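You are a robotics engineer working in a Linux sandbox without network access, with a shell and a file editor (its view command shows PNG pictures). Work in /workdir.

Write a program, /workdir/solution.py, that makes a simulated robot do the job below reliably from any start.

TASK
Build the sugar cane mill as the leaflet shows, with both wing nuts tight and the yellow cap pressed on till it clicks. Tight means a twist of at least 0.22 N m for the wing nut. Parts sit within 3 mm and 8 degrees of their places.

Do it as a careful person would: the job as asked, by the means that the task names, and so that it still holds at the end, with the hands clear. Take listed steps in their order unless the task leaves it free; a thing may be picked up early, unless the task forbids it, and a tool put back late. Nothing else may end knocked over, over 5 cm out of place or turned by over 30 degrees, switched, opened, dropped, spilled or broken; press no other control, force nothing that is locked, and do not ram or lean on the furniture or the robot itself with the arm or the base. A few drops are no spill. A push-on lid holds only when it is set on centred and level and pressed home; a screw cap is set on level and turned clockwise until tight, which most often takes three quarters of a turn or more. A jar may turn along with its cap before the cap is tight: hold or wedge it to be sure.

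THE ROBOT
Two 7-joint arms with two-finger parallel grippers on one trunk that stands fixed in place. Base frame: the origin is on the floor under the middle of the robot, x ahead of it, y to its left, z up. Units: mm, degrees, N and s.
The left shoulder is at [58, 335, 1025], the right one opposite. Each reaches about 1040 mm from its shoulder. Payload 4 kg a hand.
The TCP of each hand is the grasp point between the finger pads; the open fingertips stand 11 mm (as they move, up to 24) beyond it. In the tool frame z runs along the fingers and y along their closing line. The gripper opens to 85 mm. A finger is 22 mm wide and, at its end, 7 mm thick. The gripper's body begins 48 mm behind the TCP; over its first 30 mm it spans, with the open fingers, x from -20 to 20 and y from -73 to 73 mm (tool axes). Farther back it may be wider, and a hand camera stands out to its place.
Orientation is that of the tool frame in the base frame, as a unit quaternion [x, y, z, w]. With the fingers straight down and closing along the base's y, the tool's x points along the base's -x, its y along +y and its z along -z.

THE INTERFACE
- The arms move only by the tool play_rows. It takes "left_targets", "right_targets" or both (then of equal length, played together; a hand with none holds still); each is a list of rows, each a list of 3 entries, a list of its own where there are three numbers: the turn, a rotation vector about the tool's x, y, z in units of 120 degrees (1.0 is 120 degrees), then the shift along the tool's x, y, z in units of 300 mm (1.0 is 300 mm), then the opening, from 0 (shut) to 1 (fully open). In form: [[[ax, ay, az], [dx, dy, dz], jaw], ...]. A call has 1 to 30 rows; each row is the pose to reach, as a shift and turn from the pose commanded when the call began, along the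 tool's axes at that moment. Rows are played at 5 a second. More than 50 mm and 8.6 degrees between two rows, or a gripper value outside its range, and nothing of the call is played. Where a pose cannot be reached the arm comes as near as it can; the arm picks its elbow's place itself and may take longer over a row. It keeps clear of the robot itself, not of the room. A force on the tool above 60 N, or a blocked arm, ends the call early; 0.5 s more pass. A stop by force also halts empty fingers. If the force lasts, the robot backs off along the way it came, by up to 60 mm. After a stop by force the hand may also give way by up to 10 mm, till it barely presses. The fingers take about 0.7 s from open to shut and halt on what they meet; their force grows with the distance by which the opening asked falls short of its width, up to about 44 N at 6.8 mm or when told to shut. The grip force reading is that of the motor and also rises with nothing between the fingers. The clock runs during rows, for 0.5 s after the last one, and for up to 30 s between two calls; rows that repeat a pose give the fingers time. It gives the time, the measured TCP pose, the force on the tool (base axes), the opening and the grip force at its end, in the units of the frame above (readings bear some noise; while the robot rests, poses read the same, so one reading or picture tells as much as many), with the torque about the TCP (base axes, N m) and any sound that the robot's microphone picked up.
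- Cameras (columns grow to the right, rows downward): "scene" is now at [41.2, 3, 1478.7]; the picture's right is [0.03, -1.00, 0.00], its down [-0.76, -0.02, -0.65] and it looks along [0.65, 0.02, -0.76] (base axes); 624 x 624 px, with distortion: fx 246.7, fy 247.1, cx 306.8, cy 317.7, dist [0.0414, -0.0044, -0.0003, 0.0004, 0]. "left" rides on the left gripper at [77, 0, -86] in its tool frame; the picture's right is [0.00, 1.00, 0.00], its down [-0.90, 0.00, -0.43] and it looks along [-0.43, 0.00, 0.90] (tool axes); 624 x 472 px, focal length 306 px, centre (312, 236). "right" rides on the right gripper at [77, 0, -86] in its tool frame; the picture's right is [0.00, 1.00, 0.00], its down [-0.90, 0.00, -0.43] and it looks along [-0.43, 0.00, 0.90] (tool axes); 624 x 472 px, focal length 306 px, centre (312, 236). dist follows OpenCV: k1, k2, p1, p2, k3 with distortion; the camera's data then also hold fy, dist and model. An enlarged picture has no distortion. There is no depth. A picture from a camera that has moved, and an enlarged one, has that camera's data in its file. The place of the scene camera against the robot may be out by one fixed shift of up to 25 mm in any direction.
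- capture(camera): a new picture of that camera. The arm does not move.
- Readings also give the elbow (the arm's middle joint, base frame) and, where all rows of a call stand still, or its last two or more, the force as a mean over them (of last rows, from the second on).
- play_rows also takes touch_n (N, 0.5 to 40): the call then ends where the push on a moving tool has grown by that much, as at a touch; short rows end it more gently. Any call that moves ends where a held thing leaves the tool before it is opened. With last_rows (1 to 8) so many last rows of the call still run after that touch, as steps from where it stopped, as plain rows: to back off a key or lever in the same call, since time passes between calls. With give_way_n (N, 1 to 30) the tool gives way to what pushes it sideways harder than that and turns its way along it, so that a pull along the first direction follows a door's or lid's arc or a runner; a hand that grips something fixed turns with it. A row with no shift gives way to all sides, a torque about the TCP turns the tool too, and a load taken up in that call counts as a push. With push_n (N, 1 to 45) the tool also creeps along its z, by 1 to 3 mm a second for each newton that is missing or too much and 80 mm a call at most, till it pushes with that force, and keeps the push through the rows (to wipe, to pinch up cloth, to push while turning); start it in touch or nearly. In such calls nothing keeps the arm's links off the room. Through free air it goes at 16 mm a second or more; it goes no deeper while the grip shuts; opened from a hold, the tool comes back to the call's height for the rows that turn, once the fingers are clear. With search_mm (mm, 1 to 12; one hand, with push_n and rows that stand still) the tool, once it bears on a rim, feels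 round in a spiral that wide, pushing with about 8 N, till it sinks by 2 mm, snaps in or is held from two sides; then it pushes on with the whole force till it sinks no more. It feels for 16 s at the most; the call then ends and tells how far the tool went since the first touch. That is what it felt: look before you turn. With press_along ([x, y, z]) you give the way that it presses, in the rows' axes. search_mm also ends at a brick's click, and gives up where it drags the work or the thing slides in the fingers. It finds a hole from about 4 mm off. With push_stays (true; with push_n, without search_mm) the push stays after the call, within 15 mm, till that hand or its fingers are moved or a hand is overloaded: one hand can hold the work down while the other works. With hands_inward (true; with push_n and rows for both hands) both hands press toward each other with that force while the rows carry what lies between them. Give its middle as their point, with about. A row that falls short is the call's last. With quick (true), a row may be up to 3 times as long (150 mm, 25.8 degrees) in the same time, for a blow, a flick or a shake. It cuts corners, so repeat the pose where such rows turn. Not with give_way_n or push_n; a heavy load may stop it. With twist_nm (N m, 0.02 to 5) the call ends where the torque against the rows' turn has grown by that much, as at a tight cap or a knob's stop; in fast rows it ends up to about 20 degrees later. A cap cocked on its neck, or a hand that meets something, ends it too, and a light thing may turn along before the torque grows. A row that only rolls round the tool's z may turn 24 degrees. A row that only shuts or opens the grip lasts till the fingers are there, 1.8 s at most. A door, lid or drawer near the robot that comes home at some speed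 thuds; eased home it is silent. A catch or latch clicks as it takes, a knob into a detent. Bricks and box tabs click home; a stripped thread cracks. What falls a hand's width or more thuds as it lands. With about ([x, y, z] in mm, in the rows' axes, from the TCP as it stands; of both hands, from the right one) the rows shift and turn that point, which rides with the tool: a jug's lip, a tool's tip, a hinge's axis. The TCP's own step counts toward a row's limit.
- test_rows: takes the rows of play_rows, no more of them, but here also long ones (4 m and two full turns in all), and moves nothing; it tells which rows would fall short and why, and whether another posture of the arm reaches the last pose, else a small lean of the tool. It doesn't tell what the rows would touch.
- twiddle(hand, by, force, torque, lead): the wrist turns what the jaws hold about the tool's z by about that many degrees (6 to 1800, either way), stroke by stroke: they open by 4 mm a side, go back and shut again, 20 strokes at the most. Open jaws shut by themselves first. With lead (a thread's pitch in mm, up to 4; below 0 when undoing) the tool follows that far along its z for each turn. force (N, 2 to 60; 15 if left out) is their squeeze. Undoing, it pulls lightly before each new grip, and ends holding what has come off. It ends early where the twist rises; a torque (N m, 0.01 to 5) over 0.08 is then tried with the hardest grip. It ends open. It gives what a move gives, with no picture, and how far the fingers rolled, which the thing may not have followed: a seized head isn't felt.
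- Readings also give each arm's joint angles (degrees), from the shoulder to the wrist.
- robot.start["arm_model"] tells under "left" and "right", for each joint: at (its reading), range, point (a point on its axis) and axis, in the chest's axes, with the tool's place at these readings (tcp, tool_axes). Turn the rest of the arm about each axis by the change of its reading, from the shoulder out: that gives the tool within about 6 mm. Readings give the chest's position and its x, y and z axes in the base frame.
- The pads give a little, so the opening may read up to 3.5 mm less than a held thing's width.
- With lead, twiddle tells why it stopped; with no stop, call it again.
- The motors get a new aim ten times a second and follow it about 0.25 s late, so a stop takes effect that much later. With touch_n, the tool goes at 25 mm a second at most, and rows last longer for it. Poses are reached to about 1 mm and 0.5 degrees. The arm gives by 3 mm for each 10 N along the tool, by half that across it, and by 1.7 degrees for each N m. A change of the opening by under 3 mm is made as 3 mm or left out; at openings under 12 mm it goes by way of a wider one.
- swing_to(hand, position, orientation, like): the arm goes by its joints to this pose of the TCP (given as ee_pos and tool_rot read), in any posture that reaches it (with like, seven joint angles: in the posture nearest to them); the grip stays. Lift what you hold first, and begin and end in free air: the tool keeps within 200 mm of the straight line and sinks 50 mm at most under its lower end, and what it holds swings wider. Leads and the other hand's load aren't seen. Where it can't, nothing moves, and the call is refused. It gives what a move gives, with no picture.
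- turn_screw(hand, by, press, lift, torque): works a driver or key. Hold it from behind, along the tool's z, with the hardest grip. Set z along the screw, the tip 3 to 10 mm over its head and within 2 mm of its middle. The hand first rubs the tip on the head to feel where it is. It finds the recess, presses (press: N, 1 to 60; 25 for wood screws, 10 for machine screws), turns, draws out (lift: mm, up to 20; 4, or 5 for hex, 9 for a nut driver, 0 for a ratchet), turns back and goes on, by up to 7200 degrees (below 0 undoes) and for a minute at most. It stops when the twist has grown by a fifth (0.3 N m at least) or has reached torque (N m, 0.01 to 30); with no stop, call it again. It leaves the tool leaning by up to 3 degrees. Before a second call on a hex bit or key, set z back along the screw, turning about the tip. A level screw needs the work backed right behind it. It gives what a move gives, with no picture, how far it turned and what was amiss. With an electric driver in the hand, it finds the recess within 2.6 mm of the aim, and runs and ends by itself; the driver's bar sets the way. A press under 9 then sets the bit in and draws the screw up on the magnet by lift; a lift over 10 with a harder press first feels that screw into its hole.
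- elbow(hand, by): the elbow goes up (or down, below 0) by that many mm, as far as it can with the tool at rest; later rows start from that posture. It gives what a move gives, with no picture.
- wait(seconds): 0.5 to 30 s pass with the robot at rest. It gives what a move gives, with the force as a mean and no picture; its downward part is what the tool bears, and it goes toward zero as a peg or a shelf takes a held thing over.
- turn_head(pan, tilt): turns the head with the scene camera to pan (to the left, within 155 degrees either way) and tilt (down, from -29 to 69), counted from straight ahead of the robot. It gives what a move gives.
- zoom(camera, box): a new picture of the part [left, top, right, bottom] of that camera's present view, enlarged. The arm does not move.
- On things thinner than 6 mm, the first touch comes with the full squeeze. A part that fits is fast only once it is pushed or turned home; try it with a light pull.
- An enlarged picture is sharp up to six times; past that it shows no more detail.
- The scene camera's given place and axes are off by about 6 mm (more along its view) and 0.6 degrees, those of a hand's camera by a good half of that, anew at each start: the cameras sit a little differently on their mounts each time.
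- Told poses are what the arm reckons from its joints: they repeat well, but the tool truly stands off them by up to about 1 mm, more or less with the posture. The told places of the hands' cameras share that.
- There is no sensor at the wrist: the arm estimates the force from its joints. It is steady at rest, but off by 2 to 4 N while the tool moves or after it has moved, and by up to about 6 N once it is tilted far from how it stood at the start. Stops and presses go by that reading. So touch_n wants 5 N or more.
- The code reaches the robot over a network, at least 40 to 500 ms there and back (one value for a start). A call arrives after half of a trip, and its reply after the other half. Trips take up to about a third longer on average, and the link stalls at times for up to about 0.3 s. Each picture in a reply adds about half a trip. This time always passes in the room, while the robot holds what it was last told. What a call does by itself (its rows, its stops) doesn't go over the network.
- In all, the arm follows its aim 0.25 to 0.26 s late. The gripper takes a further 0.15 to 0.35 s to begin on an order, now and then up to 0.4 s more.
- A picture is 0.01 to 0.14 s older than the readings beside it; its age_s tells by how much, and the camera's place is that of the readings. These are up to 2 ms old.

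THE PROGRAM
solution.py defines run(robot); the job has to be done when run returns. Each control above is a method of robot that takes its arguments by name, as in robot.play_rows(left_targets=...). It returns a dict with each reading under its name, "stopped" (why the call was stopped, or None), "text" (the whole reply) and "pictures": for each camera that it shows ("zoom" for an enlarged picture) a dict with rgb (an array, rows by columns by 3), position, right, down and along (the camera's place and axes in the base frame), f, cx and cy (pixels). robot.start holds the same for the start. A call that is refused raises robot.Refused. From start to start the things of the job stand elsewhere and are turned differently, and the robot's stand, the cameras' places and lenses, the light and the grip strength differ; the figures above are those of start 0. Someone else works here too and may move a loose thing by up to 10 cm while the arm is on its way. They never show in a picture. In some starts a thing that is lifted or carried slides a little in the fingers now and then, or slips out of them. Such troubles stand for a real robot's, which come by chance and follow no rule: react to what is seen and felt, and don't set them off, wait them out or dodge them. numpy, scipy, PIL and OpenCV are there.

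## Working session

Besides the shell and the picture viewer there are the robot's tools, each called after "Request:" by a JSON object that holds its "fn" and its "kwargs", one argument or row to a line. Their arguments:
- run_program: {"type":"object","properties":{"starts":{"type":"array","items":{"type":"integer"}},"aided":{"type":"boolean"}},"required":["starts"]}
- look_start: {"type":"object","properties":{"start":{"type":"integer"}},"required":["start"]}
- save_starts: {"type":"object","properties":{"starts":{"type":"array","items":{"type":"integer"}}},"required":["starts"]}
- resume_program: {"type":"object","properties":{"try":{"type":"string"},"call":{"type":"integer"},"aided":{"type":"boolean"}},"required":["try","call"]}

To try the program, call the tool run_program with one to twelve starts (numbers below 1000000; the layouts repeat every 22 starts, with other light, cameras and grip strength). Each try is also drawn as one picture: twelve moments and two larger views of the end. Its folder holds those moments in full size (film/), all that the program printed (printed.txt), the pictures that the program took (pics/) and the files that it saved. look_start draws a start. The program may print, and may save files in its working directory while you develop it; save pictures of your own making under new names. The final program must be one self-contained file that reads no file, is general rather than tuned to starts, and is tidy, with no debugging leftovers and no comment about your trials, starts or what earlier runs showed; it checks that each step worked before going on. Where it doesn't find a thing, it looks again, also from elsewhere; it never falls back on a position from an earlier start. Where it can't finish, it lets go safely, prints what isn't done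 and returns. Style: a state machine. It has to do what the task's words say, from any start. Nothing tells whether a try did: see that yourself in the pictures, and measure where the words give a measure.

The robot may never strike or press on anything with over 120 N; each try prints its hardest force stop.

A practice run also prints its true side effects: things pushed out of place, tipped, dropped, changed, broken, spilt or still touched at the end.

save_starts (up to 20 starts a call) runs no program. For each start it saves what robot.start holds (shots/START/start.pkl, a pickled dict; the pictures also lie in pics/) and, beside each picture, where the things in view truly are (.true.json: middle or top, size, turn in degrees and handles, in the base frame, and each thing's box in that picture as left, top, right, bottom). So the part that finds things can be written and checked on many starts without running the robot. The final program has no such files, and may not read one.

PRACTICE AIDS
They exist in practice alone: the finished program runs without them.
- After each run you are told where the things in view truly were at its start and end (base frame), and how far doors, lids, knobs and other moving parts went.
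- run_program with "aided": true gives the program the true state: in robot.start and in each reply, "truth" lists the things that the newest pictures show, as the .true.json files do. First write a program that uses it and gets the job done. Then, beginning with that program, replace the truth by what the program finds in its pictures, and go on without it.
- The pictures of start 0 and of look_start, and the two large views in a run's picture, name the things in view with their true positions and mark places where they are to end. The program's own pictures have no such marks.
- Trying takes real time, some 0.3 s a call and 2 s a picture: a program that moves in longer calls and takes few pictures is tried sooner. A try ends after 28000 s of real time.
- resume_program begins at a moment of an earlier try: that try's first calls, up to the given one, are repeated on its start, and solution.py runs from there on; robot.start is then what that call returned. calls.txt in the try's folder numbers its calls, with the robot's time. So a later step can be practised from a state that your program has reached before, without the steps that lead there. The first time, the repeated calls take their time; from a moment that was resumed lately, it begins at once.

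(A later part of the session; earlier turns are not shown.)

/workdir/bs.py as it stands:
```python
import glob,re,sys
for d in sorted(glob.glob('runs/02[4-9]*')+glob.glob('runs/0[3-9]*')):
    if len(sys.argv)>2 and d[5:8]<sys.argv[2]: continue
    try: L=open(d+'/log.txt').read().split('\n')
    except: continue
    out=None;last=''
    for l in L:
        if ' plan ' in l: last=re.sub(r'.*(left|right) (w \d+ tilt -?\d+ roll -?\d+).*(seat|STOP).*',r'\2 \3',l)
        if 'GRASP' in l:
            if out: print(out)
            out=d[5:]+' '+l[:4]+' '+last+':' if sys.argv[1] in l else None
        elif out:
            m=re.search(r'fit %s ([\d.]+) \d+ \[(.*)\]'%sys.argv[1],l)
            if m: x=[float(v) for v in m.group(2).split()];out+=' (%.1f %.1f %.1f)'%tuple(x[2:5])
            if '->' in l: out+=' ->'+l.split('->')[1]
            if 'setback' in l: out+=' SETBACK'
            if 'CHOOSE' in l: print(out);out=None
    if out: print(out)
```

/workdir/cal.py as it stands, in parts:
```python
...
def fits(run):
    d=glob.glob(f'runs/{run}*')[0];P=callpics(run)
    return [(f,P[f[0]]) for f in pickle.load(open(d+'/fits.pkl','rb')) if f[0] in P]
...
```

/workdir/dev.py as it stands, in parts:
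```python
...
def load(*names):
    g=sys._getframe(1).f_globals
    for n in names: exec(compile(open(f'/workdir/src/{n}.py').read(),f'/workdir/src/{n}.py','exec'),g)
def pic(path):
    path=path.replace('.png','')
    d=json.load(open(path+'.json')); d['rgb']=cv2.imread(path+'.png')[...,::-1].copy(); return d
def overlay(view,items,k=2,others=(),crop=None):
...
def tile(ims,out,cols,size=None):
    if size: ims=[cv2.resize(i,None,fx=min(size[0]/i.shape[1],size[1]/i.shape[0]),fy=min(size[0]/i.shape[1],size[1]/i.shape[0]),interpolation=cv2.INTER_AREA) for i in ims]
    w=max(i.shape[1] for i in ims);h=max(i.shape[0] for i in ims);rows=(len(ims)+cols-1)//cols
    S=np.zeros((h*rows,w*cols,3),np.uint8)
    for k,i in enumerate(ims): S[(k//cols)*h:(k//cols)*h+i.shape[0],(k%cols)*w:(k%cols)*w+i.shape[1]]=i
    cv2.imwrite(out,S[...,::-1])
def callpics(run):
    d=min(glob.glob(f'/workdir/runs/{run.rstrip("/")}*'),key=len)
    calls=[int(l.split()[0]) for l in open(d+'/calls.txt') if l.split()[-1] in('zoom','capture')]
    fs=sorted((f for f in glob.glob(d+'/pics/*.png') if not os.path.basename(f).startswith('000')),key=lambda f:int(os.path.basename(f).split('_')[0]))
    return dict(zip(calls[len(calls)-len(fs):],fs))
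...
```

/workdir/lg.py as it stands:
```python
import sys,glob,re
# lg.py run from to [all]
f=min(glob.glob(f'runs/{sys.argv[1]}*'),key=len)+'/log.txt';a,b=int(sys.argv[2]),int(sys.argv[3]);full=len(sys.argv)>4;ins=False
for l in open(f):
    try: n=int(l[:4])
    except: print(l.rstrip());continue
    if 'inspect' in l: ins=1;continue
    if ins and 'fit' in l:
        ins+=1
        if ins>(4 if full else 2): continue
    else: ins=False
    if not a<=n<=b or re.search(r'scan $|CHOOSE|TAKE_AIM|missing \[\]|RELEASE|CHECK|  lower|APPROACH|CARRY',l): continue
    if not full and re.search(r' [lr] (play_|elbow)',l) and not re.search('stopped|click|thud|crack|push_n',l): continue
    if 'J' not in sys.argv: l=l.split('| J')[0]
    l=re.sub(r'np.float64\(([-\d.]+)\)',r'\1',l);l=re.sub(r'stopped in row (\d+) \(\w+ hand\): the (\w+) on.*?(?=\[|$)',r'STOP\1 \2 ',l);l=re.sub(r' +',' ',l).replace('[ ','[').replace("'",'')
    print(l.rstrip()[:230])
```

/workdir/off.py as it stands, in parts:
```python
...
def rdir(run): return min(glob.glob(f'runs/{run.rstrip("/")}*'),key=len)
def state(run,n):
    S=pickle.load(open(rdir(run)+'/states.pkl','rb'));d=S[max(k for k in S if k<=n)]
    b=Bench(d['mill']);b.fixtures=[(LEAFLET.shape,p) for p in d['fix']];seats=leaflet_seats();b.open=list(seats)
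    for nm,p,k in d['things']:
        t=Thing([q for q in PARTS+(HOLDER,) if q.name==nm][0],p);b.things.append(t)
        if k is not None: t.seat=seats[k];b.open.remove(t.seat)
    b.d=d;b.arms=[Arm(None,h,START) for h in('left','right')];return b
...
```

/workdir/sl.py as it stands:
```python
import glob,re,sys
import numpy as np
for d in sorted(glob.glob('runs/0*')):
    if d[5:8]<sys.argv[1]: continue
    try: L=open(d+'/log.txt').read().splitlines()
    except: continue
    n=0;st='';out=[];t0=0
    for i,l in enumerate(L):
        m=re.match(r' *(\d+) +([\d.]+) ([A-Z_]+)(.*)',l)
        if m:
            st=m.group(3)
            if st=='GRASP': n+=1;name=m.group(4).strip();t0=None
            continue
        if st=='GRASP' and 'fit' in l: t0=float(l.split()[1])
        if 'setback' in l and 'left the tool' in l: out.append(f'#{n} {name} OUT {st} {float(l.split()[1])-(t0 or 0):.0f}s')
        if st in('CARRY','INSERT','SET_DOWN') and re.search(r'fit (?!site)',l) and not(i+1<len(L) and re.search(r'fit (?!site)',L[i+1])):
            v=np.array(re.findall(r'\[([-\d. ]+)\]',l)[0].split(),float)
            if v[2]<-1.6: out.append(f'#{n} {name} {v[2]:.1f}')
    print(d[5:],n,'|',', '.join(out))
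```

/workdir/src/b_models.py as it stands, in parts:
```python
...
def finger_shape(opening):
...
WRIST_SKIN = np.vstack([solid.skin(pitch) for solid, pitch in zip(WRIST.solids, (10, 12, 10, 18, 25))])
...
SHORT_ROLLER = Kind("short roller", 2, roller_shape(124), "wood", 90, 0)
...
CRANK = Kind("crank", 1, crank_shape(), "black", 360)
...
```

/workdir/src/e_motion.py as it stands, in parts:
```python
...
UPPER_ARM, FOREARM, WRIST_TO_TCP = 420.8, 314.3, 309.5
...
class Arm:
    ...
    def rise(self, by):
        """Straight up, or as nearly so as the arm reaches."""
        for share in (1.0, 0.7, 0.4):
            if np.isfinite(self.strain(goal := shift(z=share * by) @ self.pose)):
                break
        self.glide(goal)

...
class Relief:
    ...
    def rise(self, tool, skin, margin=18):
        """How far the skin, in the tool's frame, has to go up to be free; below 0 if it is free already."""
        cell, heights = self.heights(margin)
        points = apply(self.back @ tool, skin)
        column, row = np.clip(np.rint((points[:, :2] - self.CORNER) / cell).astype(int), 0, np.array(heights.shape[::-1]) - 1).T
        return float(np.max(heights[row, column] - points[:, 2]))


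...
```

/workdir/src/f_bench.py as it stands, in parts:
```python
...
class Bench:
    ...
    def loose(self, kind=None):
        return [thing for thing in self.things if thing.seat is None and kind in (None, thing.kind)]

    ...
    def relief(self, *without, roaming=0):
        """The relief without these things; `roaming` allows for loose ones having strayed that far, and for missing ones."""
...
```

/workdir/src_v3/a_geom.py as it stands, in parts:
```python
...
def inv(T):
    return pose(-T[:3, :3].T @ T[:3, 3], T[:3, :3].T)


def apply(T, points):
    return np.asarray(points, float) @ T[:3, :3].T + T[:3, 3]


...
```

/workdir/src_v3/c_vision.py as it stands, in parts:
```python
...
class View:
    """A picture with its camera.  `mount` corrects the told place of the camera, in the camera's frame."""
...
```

```bash
cd /workdir; python sl.py 032 | tail -20; python bs.py crank 029; python bs.py 'top beam' 032; python el.py 032 | tail; for d in runs/032*; do echo $d $(grep -ciE 'snap|click' $d/log.txt) $(grep -oiE '(thud|crack|pop|clatter|knock)[a-z]*' $d/log.txt | sort | uniq -c); done
```

```text
032_start46 17 | #9 top beam -5.1
032_start48 16 | 
032_start49 17 | 
032_start51 16 | 
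032_start52 16 | 
032_start54 18 | 
032_start58 17 | #8 top beam -2.5, #15 crank -1.8
032_start60 15 | 
029_start28  507 w 22 tilt 10 roll 0 STOP: (0.0 1.3 1.1) (6.1 0.4 -1.7) (6.5 0.5 -1.6) (-0.1 -0.0 -0.0) (4.5 -1.3 -1.8) (6.6 -1.0 -2.5) -> 4.57
029_start28  523 w 26 tilt 0 roll 0 seat: (0.0 0.9 1.7) (-0.7 0.6 1.2) (-1.0 -1.2 0.7) (0.1 -0.7 -0.4) (-0.1 0.4 0.3) -> 4.22 -> 0.12 (0.0 0.0 0.0) (3.0 1.6 -1.7)
029_start33  523 w 26 tilt 0 roll 0 seat: (0.0 0.0 3.3) (0.1 1.1 -0.4) (-0.2 -1.7 1.3) -> 4.88 -> 2.88 (0.0 0.0 0.0) (5.3 -0.4 0.4) SETBACK
029_start33  549 w 26 tilt 10 roll 0 seat: (0.6 1.3 1.7) (-2.7 -0.4 5.9) (-3.7 -0.5 5.1) (-4.1 -0.1 4.7) (0.0 0.6 0.1) -> 3.07 -> -1.53 (0.0 -0.0 0.0) (0.9 -0.3 -0.8)
029_start36  527 w 26 tilt 0 roll 0 seat: (0.0 0.4 2.4) (-1.6 0.8 0.3) (-2.1 5.4 3.8) (0.2 0.9 -0.5) (-0.1 -0.6 0.7) -> 4.79 -> 0.7 (0.0 -0.0 0.0) (0.1 -0.8 1.9)
029_start37  465 w 26 tilt 10 roll 0 seat: (0.0 1.2 1.0) (-0.0 0.2 0.1) (0.1 -0.8 -0.0) -> 4.01 -> 2.41 (0.0 0.0 0.0) (1.9 1.2 4.1)
029_start40  426 w 26 tilt 10 roll 0 seat: (0.0 1.6 2.6) (0.1 1.6 2.6) (-1.6 1.7 0.9) (-0.1 0.3 0.1) (0.1 -0.2 -0.4) -> 4.38 -> 0.47 (0.0 0.0 0.0) (1.4 0.6 -0.3)
032_start46  457 w 26 tilt 10 roll 0 seat: (0.0 0.1 1.1) (-2.0 2.5 1.1) (2.0 -0.4 3.6) (0.1 1.9 -0.4) (-0.0 0.0 0.0) -> 4.08 -> 0.3 (0.0 0.0 0.0) (2.1 0.5 -1.2)
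032_start48  445 w 26 tilt 10 roll 0 seat: (0.0 1.5 1.5) (-0.2 0.5 0.6) (0.1 -0.1 -0.5) -> 4.09 -> 0.44 (0.0 -0.0 0.0) (1.6 -0.2 -1.7)
032_start49  444 w 22 tilt 10 roll 0 STOP: (0.0 -0.7 -1.9) (-2.2 0.1 -0.5) (-2.3 0.0 -0.4) (1.9 -0.2 -0.3) (1.7 1.0 0.1) (6.4 0.0 -2.9) -> 1.61
032_start49  459 w 26 tilt 0 roll 0 seat: (0.0 0.3 1.2) (0.3 -1.0 -0.7) (-0.0 0.0 0.0) -> 3.97 -> 0.17 (-0.0 -0.0 0.0) (1.7 -0.5 -1.9)
032_start51  448 w 26 tilt 0 roll 0 seat: (0.0 -0.7 2.8) (0.1 -0.0 -0.1) (-0.9 -1.1 -1.5) (-0.7 -2.0 -1.5) (0.0 -0.1 -0.0) -> 5.7 -> 0.72 (-0.0 0.0 -0.0) (1.1 1.0 -1.8)
032_start52  452 w 26 tilt 20 roll 0 seat: (0.0 3.2 2.8) (0.4 -0.2 0.0) (-0.1 -0.1 -0.2) -> 4.22 -> 0.63 (0.0 0.0 -0.0) (0.5 0.6 4.3)
032_start54  526 w 26 tilt 0 roll 0 seat: (0.0 -1.0 1.4) (0.3 4.3 2.0) (0.0 0.3 -0.0) -> 4.94 -> 0.84 (0.0 0.0 0.0) (3.9 0.5 0.1) SETBACK
032_start54  553 w 26 tilt 0 roll 0 seat: (-0.2 0.7 0.1) (-0.5 1.6 -0.4) (-0.6 1.5 0.3) (1.0 -0.5 3.4) (0.1 -1.1 -0.5) -> 3.6 -> 0.2 (0.0 -0.0 0.0) (2.9 1.3 -2.1)
032_start58  441 w 26 tilt 0 roll 0 seat: (0.0 -0.8 2.7) (-3.5 3.3 0.2) (-1.0 4.3 -0.4) (0.0 0.0 0.3) (-1.5 2.3 -1.3) (-1.6 5.9 2.0) (-0.0 -0.1 -0.5) (-2.2 3.2 -0.8) (-1.8 2.9 -0.5) -> 3.24 -> 0.54 (0.0 -0.0 0.0) (2.9 -2.0 -0.9) SETBACK
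032_start58  470 w 26 tilt 10 roll 0 seat: (0.6 0.0 -0.9) (0.7 -0.0 -0.8) (1.1 -0.5 -0.4) (-0.2 0.9 0.3) (-0.0 -0.4 -0.1) -> 3.8 -> 0.21 (0.0 0.0 -0.0) (1.6 -0.1 0.3)
032_start60  419 w 26 tilt 0 roll 0 seat: (0.0 -0.3 1.1) (0.0 3.0 -0.7) (0.3 0.0 -0.1) (-0.9 -0.4 -0.9) (-0.0 -2.1 0.6) -> 3.69 -> -0.11 (-0.0 -0.0 -0.0) (-0.3 -2.6 1.7)
032_start46  189 w 42 tilt 10 roll -6 seat: (0.0 -2.6 -3.4) (-5.1 -0.3 0.7) (-0.1 0.0 0.2) -> 27.22 (0.0 0.0 -0.3) -> -0.79 (-0.0 0.0 0.0) (0.9 -0.0 2.3)
032_start48  178 w 42 tilt 0 roll 0 seat: (0.0 0.5 0.4) (-0.3 -3.0 -0.2) (0.1 0.3 0.3) -> 27.0 (0.3 2.4 -0.1) -> -0.15 (-0.0 -0.0 -0.0) (-0.8 -0.2 -0.6)
032_start49  188 w 42 tilt 0 roll 0 seat: (0.0 0.7 0.3) (-0.0 -1.2 0.0) (0.1 0.2 0.1) -> 27.65 (0.1 -0.5 0.1) -> 0.04 (-0.0 -0.0 -0.0) (-0.5 -0.3 -0.1)
032_start51  178 w 42 tilt 0 roll -6 seat: (0.0 2.5 3.7) (-4.7 -4.9 0.2) (-0.1 -1.1 0.1) (0.0 0.2 -0.1) -> 27.29 (0.0 -0.3 0.1) -> -1.96 (-0.0 0.0 0.0) (-0.9 0.2 -1.3)
032_start52  184 w 42 tilt 10 roll -6 seat: (0.0 -3.0 -2.8) (-3.7 -5.0 -0.0) (-0.1 -0.8 0.0) (0.1 -0.3 0.0) -> 27.47 (0.0 1.7 0.0) -> -0.75 (-0.0 0.0 0.0) (-0.5 0.2 -0.4)
032_start54  255 w 42 tilt 0 roll -6 seat: (0.0 -3.6 2.1) (-3.5 -5.1 0.2) (-0.0 -1.1 0.1) (-0.1 0.5 -0.1) -> 26.97 (0.2 0.4 0.1) -> -0.77 (-0.0 0.0 0.0) (-0.2 0.4 0.3)
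032_start58  173 w 42 tilt 30 roll -6 seat: (0.0 -5.3 -1.5) (-2.5 1.2 1.6) (-0.1 -0.2 -0.1) -> 27.21 (0.6 -0.3 -1.5) -> 0.69 (-0.0 0.0 -0.0) (-0.5 -0.2 0.0)
032_start60  168 w 42 tilt 0 roll 6 seat: (0.0 3.7 1.8) (-2.9 5.0 -0.0) (-0.1 0.6 0.1) (-0.1 -0.2 -0.0) -> 26.98 (0.1 0.2 0.1) -> 0.14 (-0.0 -0.0 -0.0) (-0.8 -0.1 -0.6)
1006 [-0.27 -0.17 -0.11  0.34 -0.05 -0.22] 26.77970146559115 3.8476628562469872 [17. 42. 48.] [15.22706102 40.30409694 45.58675844]
107 032_start46 459 play_ [-17, 68, -14, 49, 9, 74, 154] [-12, 67, 0, 49, -4, 73, 160] 
754 032_start54 154 play_ [34, 77, 17, 66, 39, 91, -142] [26, 76, 0, 65, 52, 99, -150] BLOCK
756 032_start54 149 play_ [34, 75, 17, 70, 39, 89, -144] [26, 75, 0, 69, 52, 97, -152] BLOCK
760 032_start54 144 play_ [34, 75, 16, 68, 40, 90, -144] [26, 75, 0, 68, 52, 98, -151] BLOCK
762 032_start54 134 play_ [34, 75, 15, 68, 40, 91, -144] [26, 74, 0, 68, 51, 98, -151] BLOCK
764 032_start54 129 play_ [33, 75, 15, 69, 41, 91, -144] [26, 75, 0, 68, 52, 97, -151] BLOCK
runs/032_start46 1
runs/032_start48 1
runs/032_start49 1
runs/032_start51 1
runs/032_start52 1
runs/032_start54 1
runs/032_start58 1
runs/032_start60 1
```

```bash
cd /workdir && python lg.py 032_start58 438 490 all | cut -c1-170
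```

```text
 438 995.9 fit gear 0.72 900 [1.2 0.2 -0. -0. 0. -0.3]
 438 995.9 fit gear 0.78 900 [1. 0.2 -1.3 -0. -0.2 -0.3]
 438 995.9 plan crank [538.7 -210.9 757.1] lean0 right w 26 tilt 0 roll 0 open 42 cost0.7 seat [0. 0. 118.] cpu0.2
 439 998.0 r play_ 1 [639.2 42.9 947.7] w36.3 F [0. 0.7 0.8] Tz-0.16
 440 1002.3 r play_ 15 [496.3 -209.5 803.8] w66.3 F [0.2 -0.8 0.9] Tz0.01
 441 1002.3 fit crank 0.76 527 [0. -0. -0. -0. -0. -0.]
 441 1002.3 fit crank 0.76 527 [2.5 0.1 -0. -0. -0. 0.4]
 441 1002.3 plan crank [538.4 -209.8 757.1] lean0 right w 26 tilt 0 roll 0 open 42 cost-1.3 seat [0. 0. 118.] cpu0.2
 441 1002.3 GRASP crank
 442 1005.7 r play_ 1 [496.3 -208.3 803.4] w42.3 F [-0.1 -1.3 0.7] Tz0.02
 443 1008.7 r play_ 12 {touch_n: 8.0} [495.6 -208.7 747.8] w42.3 F [-0.8 -2.1 0.8] Tz-0.09
 444 1010.1 r play_ 1 [495.3 -208.8 747.6] w26.1 F [-0.6 -2.2 0.9] Tz-0.10
 445 1010.1 fit crank 0.69 555 [-0.4 0.3 0. -0.8 2.7 0.3]
 445 1010.1 fit crank 0.70 488 [2.9 0.6 -3.5 3.3 0.2 0.1]
 445 1010.1 fit crank 0.70 477 [0.5 0.6 -1. 4.3 -0.4 -0.1]
 446 1014.9 r play_ 15 [620.2 -31. 949.2] w26.1 F [0.3 -0.3 -1.8] Tz-0.07
 447 1014.9 fit crank 0.63 537 [0. 0.2 0. 0. 0.3 0.2]
 447 1014.9 fit crank 0.65 544 [1.6 0.4 -1.5 2.3 -1.3 -0.3]
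 447 1014.9 fit crank 0.66 456 [1.9 0.3 -1.6 5.9 2. 0.4]
 448 1014.9 fit site 0.74 512 [0.7 0.2 0. 0. -0. 1.3]
 448 1014.9 INSERT crank
 449 1018.2 r play_ 4 [642.6 -9.2 940.3] w26.1 F [0.1 -0.5 -0.3] Tz0.03
 450 1019.2 r play_ 1 [642.9 -9.3 941. ] w26.1 F [-0.2 -1.3 -0.1] Tz0.03
 451 1019.2 fit crank 0.62 539 [0. -0.2 -0. -0.1 -0.5 -0.2]
 451 1019.2 fit crank 0.63 536 [2.3 0.1 -2.2 3.2 -0.8 -0.3]
 451 1019.2 fit crank 0.62 545 [1.7 0.3 -1.8 2.9 -0.5 -0.2]
 452 1021.2 r play_ 1 [643.2 -9.4 938. ] w26.1 F [-0.6 -1.5 0.9] Tz-0.03
 453 1023.2 r play_ 7 {touch_n: 9.0} [643. -9.5 908.8] w26.1 F [0.3 -0.4 -1.3] Tz0.02
 453 1023.2 -> 3.24
 454 1023.9 r play_ 1 [642.9 -9.4 909.6] w26.1 F [0.6 -0.4 -0.9] Tz0.01
 455 1025.1 r play_ 3 {touch_n: 18.0} [643. -9.5 906.1] w26.1 F [-1.5 -2.5 9.5] Tz0.18
 455 1025.1 -> 0.54
 456 1026.7 r play_ 1 [642.9 -9.6 906.1] w36.0 F [0.7 -1.1 0.9] Tz0.16
 457 1028.3 r play_ 5 [643.1 -10.4 953.6] w36.0 F [1.1 -0.4 0.2] Tz-0.01
 458 1028.3 fit crank 0.59 575 [-0.3 -0.3 0. -0. 0. 1.2]
 458 1028.3 fit crank 0.68 502 [1.9 -0.2 2.9 -2. -0.9 1. ]
 458 1028.3 setback the crank does not sit in its place
 458 1028.3 EXAMINE
 459 1030.5 r play_ 1 [643. -10.1 953.4] w36.0 F [1. -0.5 0.3] Tz-0.01
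 460 1034.5 r play_ 17 [449.3 -421.5 1005.6] w36.0 F [-1.2 -1.5 1.1] Tz-0.09
 461 1035.3 l play_ 1 [380.9 568.1 1002.2] w27.9 F [0.2 0.2 -1.6] Tz-0.04
 462 1040.3 l play_ 22 [603.1 -8.8 1047.2] w84.9 F [-1. -0.3 0.1] Tz-0.06
 465 1041.8 l play_ 1 [603.1 -8.5 1047.4] w84.9 F [-1. -0.2 0.1] Tz-0.07
 466 1043.8 l play_ 7 [602.4 -105. 1046.6] w84.9 F [-1.4 -0.6 -0.3] Tz0.11
 468 1044.7 l play_ 1 [602.5 -104.7 1046.9] w84.9 F [-1.5 -0.6 -0.3] Tz0.13
 469 1047.3 l play_ 10 [603.5 88.1 1047.1] w84.9 F [-0.2 -0.1 -0.3] Tz-0.06
 470 1047.3 forget
 470 1047.3 forgot crank [687.2 -8.4 918.7]
 470 1047.3 admit
 470 1047.3 admit [(crank, 0.72, 1680), (crank, 0.72, 1680)] (array([685.4, -9. , 914.1]), 3)
 470 1047.3 plan crank [685.4 -9. 914.1] lean3 left w 26 tilt 10 roll 0 open 42 cost1.2 seat [0. 0. 118.] cpu0.2
 470 1047.3 GRASP crank
 471 1078.2 l play_ 1 [603.5 87.8 1047. ] w84.9 F [-0.1 -0.1 -0.3] Tz-0.06
 472 1080.6 l play_ 9 [640.2 -10.2 960.4] w42.0 F [-0.6 0.4 -0.7] Tz0.06
 473 1083.4 l play_ 11 {touch_n: 8.0} [640.6 -10.1 905.5] w42.0 F [-0.6 0.2 0. ] Tz0.04
 474 1085.3 l play_ 1 [640.6 -10. 905.6] w26.1 F [-0.6 0.4 0.1] Tz0.06
 475 1085.3 fit crank 0.68 459 [0.3 0.4 0.6 0. -0.9 -0.3]
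 475 1085.3 fit crank 0.69 459 [0.2 0.3 0.7 -0. -0.8 -0.3]
 475 1085.3 fit crank 0.69 439 [-0. 0.1 1.1 -0.5 -0.4 0.2]
 476 1088.8 l play_ 8 [641. 40.1 947.9] w26.1 F [-0.5 0. -1.4] Tz0.06
 477 1088.8 fit crank 0.70 460 [-0. 0.1 -0.2 0.9 0.3 0.1]
 478 1088.8 fit site 0.66 523 [-1.2 0.5 -0. -0. 0. 0.4]
 478 1088.8 INSERT crank
 479 1091.7 l play_ 5 [639.5 -9.4 939.2] w26.1 F [-0.4 1.3 -2.9] Tz-0.06
 480 1092.4 l play_ 1 [639.3 -10.9 940.7] w26.1 F [-0.1 0.7 -2.2] Tz-0.07
 481 1092.4 fit crank 0.70 464 [-0. -0. -0. -0.4 -0.1 0. ]
 482 1094.0 l play_ 1 [640.2 -9.8 935.5] w26.1 F [-0.9 0.5 -1.7] Tz0.04
 483 1096.0 l play_ 7 {touch_n: 9.0} [639.9 -10.1 908.2] w26.1 F [-0.9 -0.3 -1.5] Tz0.03
 483 1096.0 -> 3.8
 484 1097.1 l play_ 3 {touch_n: 18.0} [639.9 -10.4 904.6] w26.1 F [-2.2 1. 7.1] Tz0.07
 484 1097.1 -> 0.21
 485 1098.7 l play_ 1 [639.7 -10.1 904.5] w36.0 F [0.8 0. -0.6] Tz0.01
 486 1100.3 l play_ 5 [639.6 -9.8 952.7] w36.0 F [-1. 1. -1.1] Tz-0.12
 487 1100.3 fit crank 0.65 521 [0.5 -0. 0. 0. -0. 0.5]
 487 1100.3 fit crank 0.66 520 [1.1 -0.1 1.6 -0.1 0.3 0.5]
 487 1100.3 plan cap [697.5 -451.9 730.6] lean0 right w 24 tilt 10 roll 0 open 40 cost-0.7 seat [0. -0. 135.6] cpu0.3
 488 1102.4 l play_ 1 [639.6 -9.7 952.5] w36.0 F [-0.8 1.7 -1.1] Tz-0.18
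 489 1107.4 l play_ 22 [380.4 567.3 1003.2] w36.0 F [0. 0.9 -1.8] Tz-0.11
 490 1108.2 r play_ 1 [449.4 -421.4 1005.5] w36.0 F [-0.2 -3. -0.2] Tz0.06
```

```bash
cd /workdir && cat > v6.py <<'E'
from off import *
ims=[]
for run,n,k in (('032_start58',458,0),('032_start58',458,1),('032_start54',543,0),('032_start54',543,1)):
    F=[f for f in pickle.load(open(rdir(run)+'/fits.pkl','rb')) if f[0]==n];P=callpics(run)
    _,name,cam,tool,place,score=F[k];v=View(pic(P[n]));v.pose=cam;v.blockers=[(finger_shape(36),tool)]
    ims.append(overlay(v,[(CRANK.shape,place)],2,crop=25));print(ims[-1].shape)
tile(ims,'/tmp/a.png',4,(420,800))
E
python v6.py; python lg.py 032_start54 105 165 | cut -c1-200 | grep -v ' fit ' | head -70
```

```text
(824, 482, 3)
(851, 482, 3)
(933, 526, 3)
(934, 568, 3)
 114 260.7 forget
 114 260.7 forgot short roller [658.9 273.5 745.3]
 114 260.7 admit
 114 260.7 admit [(long roller, 0.6, 2020), (short roller, 0.76, 1636), (long roller, 0.6, 2020), (short roller, 0.76, 1636)] (array([659.8, 273.9, 745.4]), 90)
 114 260.7 plan short roller [659.8 273.9 745.4] lean90 left w 50 tilt 75 roll 0 open 66 cost10.4 STOP [-92.6 427.8 -33.6] cpu6.8
 114 260.7 GRASP short roller
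 124 309.5 INSERT short roller
 129 316.4 l play_ 6 {touch_n: 9.0} [542.2 363.8 803.9] w49.8 F [2.4 -1.1 -6.6] Tz0.03 stopped in row 6 (left hand): the arm was blocked (forearm on something outside)
 129 316.4 -> 19.78
 129 316.4 INSERT short roller
 134 321.8 l play_ 6 {touch_n: 9.0} [541.8 360.2 806.7] w49.8 F [4.4 0.7 -4.2] Tz0.42 stopped in row 6 (left hand): the arm was blocked (forearm on something outside)
 134 321.8 -> 22.56
 134 321.8 INSERT short roller
 139 326.4 l play_ 6 {touch_n: 9.0} [548.2 360.9 796. ] w49.8 F [4.4 -0.7 -4. ] Tz0.53 stopped in row 5 (left hand): TOUCH
 139 326.4 -> 11.91
 139 326.4 INSERT short roller
 144 332.1 l play_ 6 {touch_n: 9.0} [543.3 363.9 804.5] w49.8 F [2.9 1.3 -7.3] Tz0.26 stopped in row 6 (left hand): the arm was blocked (forearm on something outside)
 144 332.1 -> 20.39
 144 332.1 INSERT short roller
 149 337.7 l play_ 6 {touch_n: 9.0} [539.4 363.9 801.2] w49.8 F [1.4 -1.7 -5.3] Tz-0.07 stopped in row 6 (left hand): the arm was blocked (forearm on something outside)
 149 337.7 -> 17.09
 149 337.7 INSERT short roller
 154 343.1 l play_ 6 {touch_n: 9.0} [549.7 355.1 798.6] w49.8 F [3.1 -0.9 -6.3] Tz0.23 stopped in row 6 (left hand): the arm was blocked (forearm on something outside)
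 154 343.1 -> 14.49
 154 343.1 INSERT short roller
 159 347.5 l play_ 6 {touch_n: 9.0} [547.3 363.4 798.6] w49.8 F [4.3 1.5 -3.8] Tz0.45 stopped in row 4 (left hand): TOUCH
 159 347.5 -> 14.53
 159 347.5 INSERT short roller
 159 347.5 setback the short roller does not go into its place
 159 347.5 PUT_ASIDE
```

View /tmp/a.png

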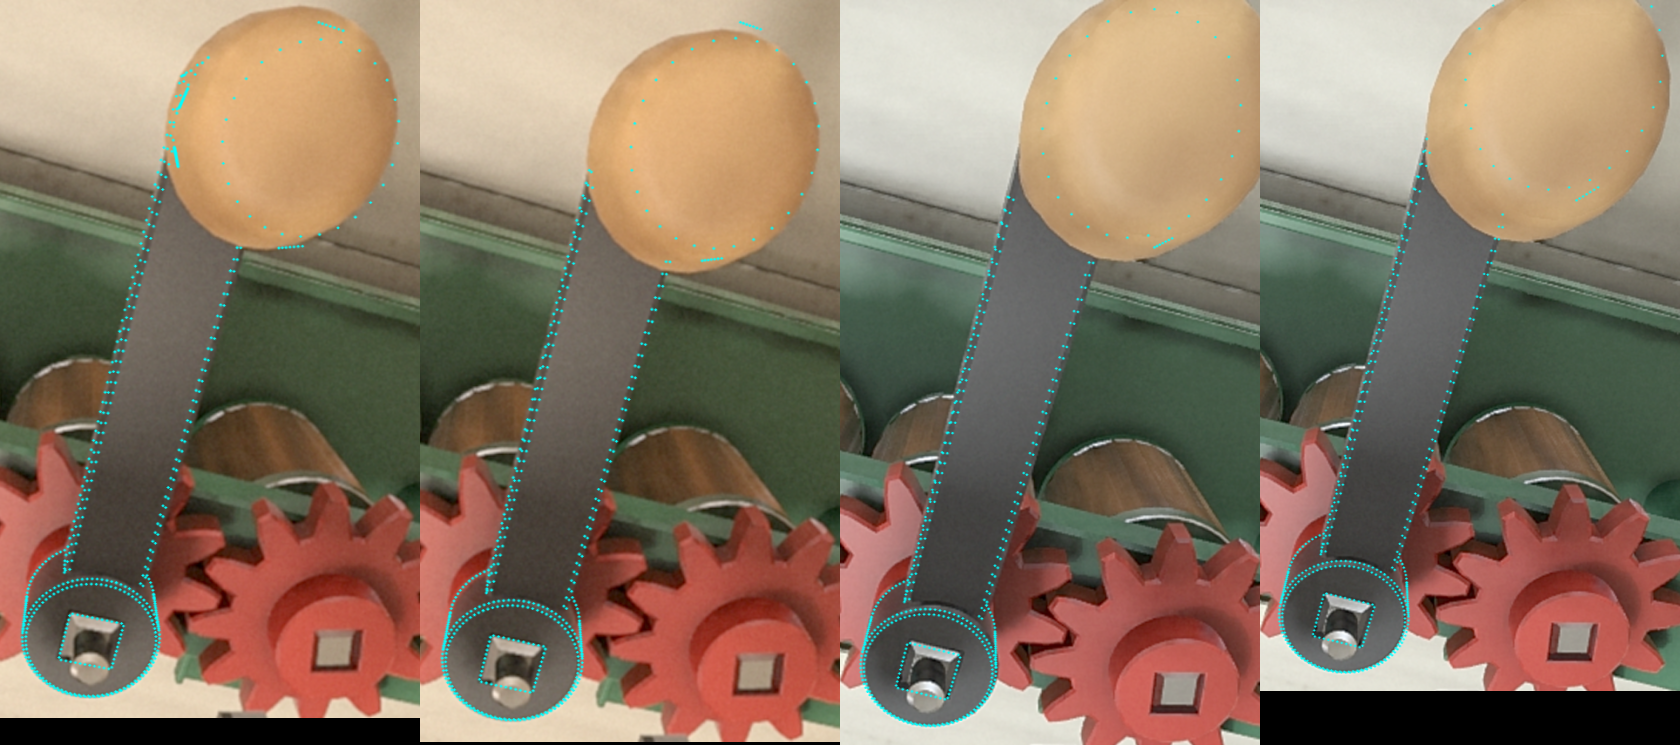

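```bash
cd /workdir && cat > v7.py <<'E'
from off import *
run='032_start54';b=state(run,114);arm=b.arms[0]
F=[f for f in pickle.load(open(rdir(run)+'/fits.pkl','rb')) if 120<f[0]<130]
tool=F[-1][3].copy();print(F[-1][0],tool[:3,3],tool[:3,2],tool[:3,0]);tool[:3,3]=[542.2,363.8,803.9]
w=apply(tool,[0,0,-WRIST_TO_TCP]);print('wrist',w,'in mill',apply(inv(b.mill),w))
r=b.relief(*b.loose(SHORT_ROLLER)[:0])
for m in (0,4,10,20,30): print(m,r.rise(tool,WRIST_SKIN[WRIST_SKIN[:,2]<-150],m))
for t in b.things:
    d=np.linalg.norm(t.points-w,axis=1).min()
    if d<200: print(t.kind.name,t.middle,d)
print('post',np.linalg.norm(apply(b.mill,[0,116,105])-w),apply(b.mill,[0,116,105]))
E
python v7.py; grep -h "blocked" runs/0[23]*/log.txt | sed 's/.*the arm was blocked/blocked/; s/|.*//' | sort | uniq -c; grep -l "blocked" runs/02[5-9]*/log.txt runs/03*/log.txt; grep -A0 -E "^ 129 " runs/032_start54/log.txt | head -1 | cut -c1-330; ls runs/032_start54/film | head -20
```

```text
127 [547.54 359.13 806.55] [-0.18  0.95 -0.26] [-0.05  0.25  0.97]
wrist [597.36  69.98 884.  ] in mill [-41.83 129.24 123.64]
0 -22.04719927207867
4 -22.04719927207867
10 -14.128513433790616
20 10.871486566209384
30 35.25058722156092
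top beam [524.64 -23.5  728.36] 151.53530576967094
bush [639.22  -5.25 759.86] 135.27163980901224
bush [639.24 -59.25 759.86] 167.05276264476333
holder [538.98 271.54 731.36] 163.0330831696758
short roller [782.83 109.23 782.36] 181.89510895814743
wing nut [680.24 169.95 730.36] 192.6994210793398
cane guide [529.91 161.65 759.36] 131.4048820134972
post 47.66786426652992 [639.19  56.75 865.36]
      2 blocked    
      5 blocked (forearm on something outside)    
      2 blocked (upper arm on something outside)    
      2 blocked (upper arm on something outside); the commanded pose is now the measured one 
      2 blocked; the commanded pose is now the measured one 
runs/029_start24/log.txt
runs/029_start36/log.txt
runs/030_start24/log.txt
runs/032_start54/log.txt
 129  316.4       l play_ 6 {'touch_n': np.float64(9.0)} [542.2 363.8 803.9] w49.8 F [ 2.4 -1.1 -6.6] Tz0.03 stopped in row 6 (left hand): the arm was blocked (forearm on something outside)    | J [  33   75   15   69   41   91 -144] nom [  26   75    0   68   52   97 -151] E [ 404  113 1132]
00_0s.png
01_41s.png
02_112s.png
03_163s.png
04_232s.png
05_341s.png
06_421s.png
07_577s.png
08_801s.png
09_998s.png
10_1166s.png
11_1329s.png
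```

View /workdir/runs/032_start54/film/05_341s.png

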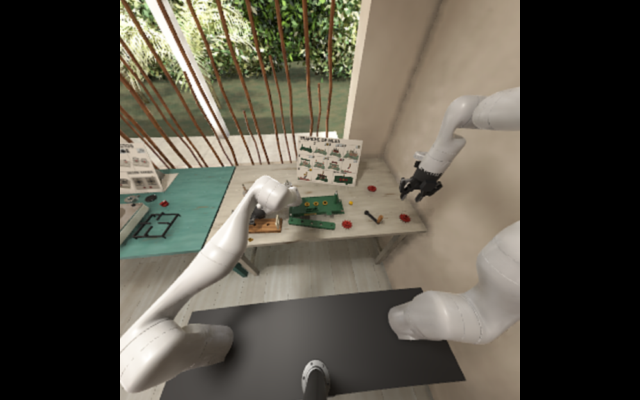

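```bash
cd /workdir && grep -n "hand_skin(" src/*.py | cut -c1-200
```

```text
src/b_models.py:62:def hand_skin(opening):
src/g_plan.py:112:                if (rise := max(relief.rise(tool, hand_skin(opening), margin) + 0.3, 0)) <= slack:
src/g_plan.py:134:        return np.r_[hand_skin(round(self.pick.grip.width)), apply(self.held, self.thing.kind.skin)]
src/g_plan.py:266:        skin = hand_skin(round(arm.opening) + 10)
src/h_scout.py:34:        skin = hand_skin(round(max(arm.opening, opening or 0)))
src/h_scout.py:51:            if np.isfinite(cost) and relief.rise(tool, hand_skin(85)) < -15:
src/h_scout.py:54:            if route(arm, relief, hand_skin(85), arm.pose, tool):
src/h_scout.py:73:                    if np.isfinite(arm.strain(tool)) and relief.rise(tool, hand_skin(85)) < -15:
src/h_scout.py:81:        relief, skin, choices = self.bench.relief(), hand_skin(opening), []
src/h_scout.py:135:            if all(relief.rise(shift(*xy) @ tool, hand_skin(85)) < -30 for xy in circle(45, 8)):
src/i_load.py:36:        return np.r_[hand_skin(round(self.grip.width)), apply(self.held, self.kind.skin)]
src/i_load.py:156:                    and relief.rise(self.aim, hand_skin(self.opening), 1) < 2.0):
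src/j_job.py:177:        if np.isinf(load.arm.strain(load.aim)) or self.bench.relief(load.thing).rise(load.aim, hand_skin(load.opening), 2) > 1:
src/x_collect.py:15:        stops=route(arm,s.relief,hand_skin(85),arm.pose,goal)
src/x_collect.py:25:                    if s.relief.rise(T,hand_skin(85),True)<-40: c.append((arm.strain(T)+(np.degrees(np.arccos(-d[2]))/15)**2+(h/40)**2,arm,T))
src/x_collect.py:34:                if all(s.relief.rise(shift(x,y)@T,hand_skin(85),True)<-30 for x,y in circle(45,8)): c.append((abs(out-40),T))
```

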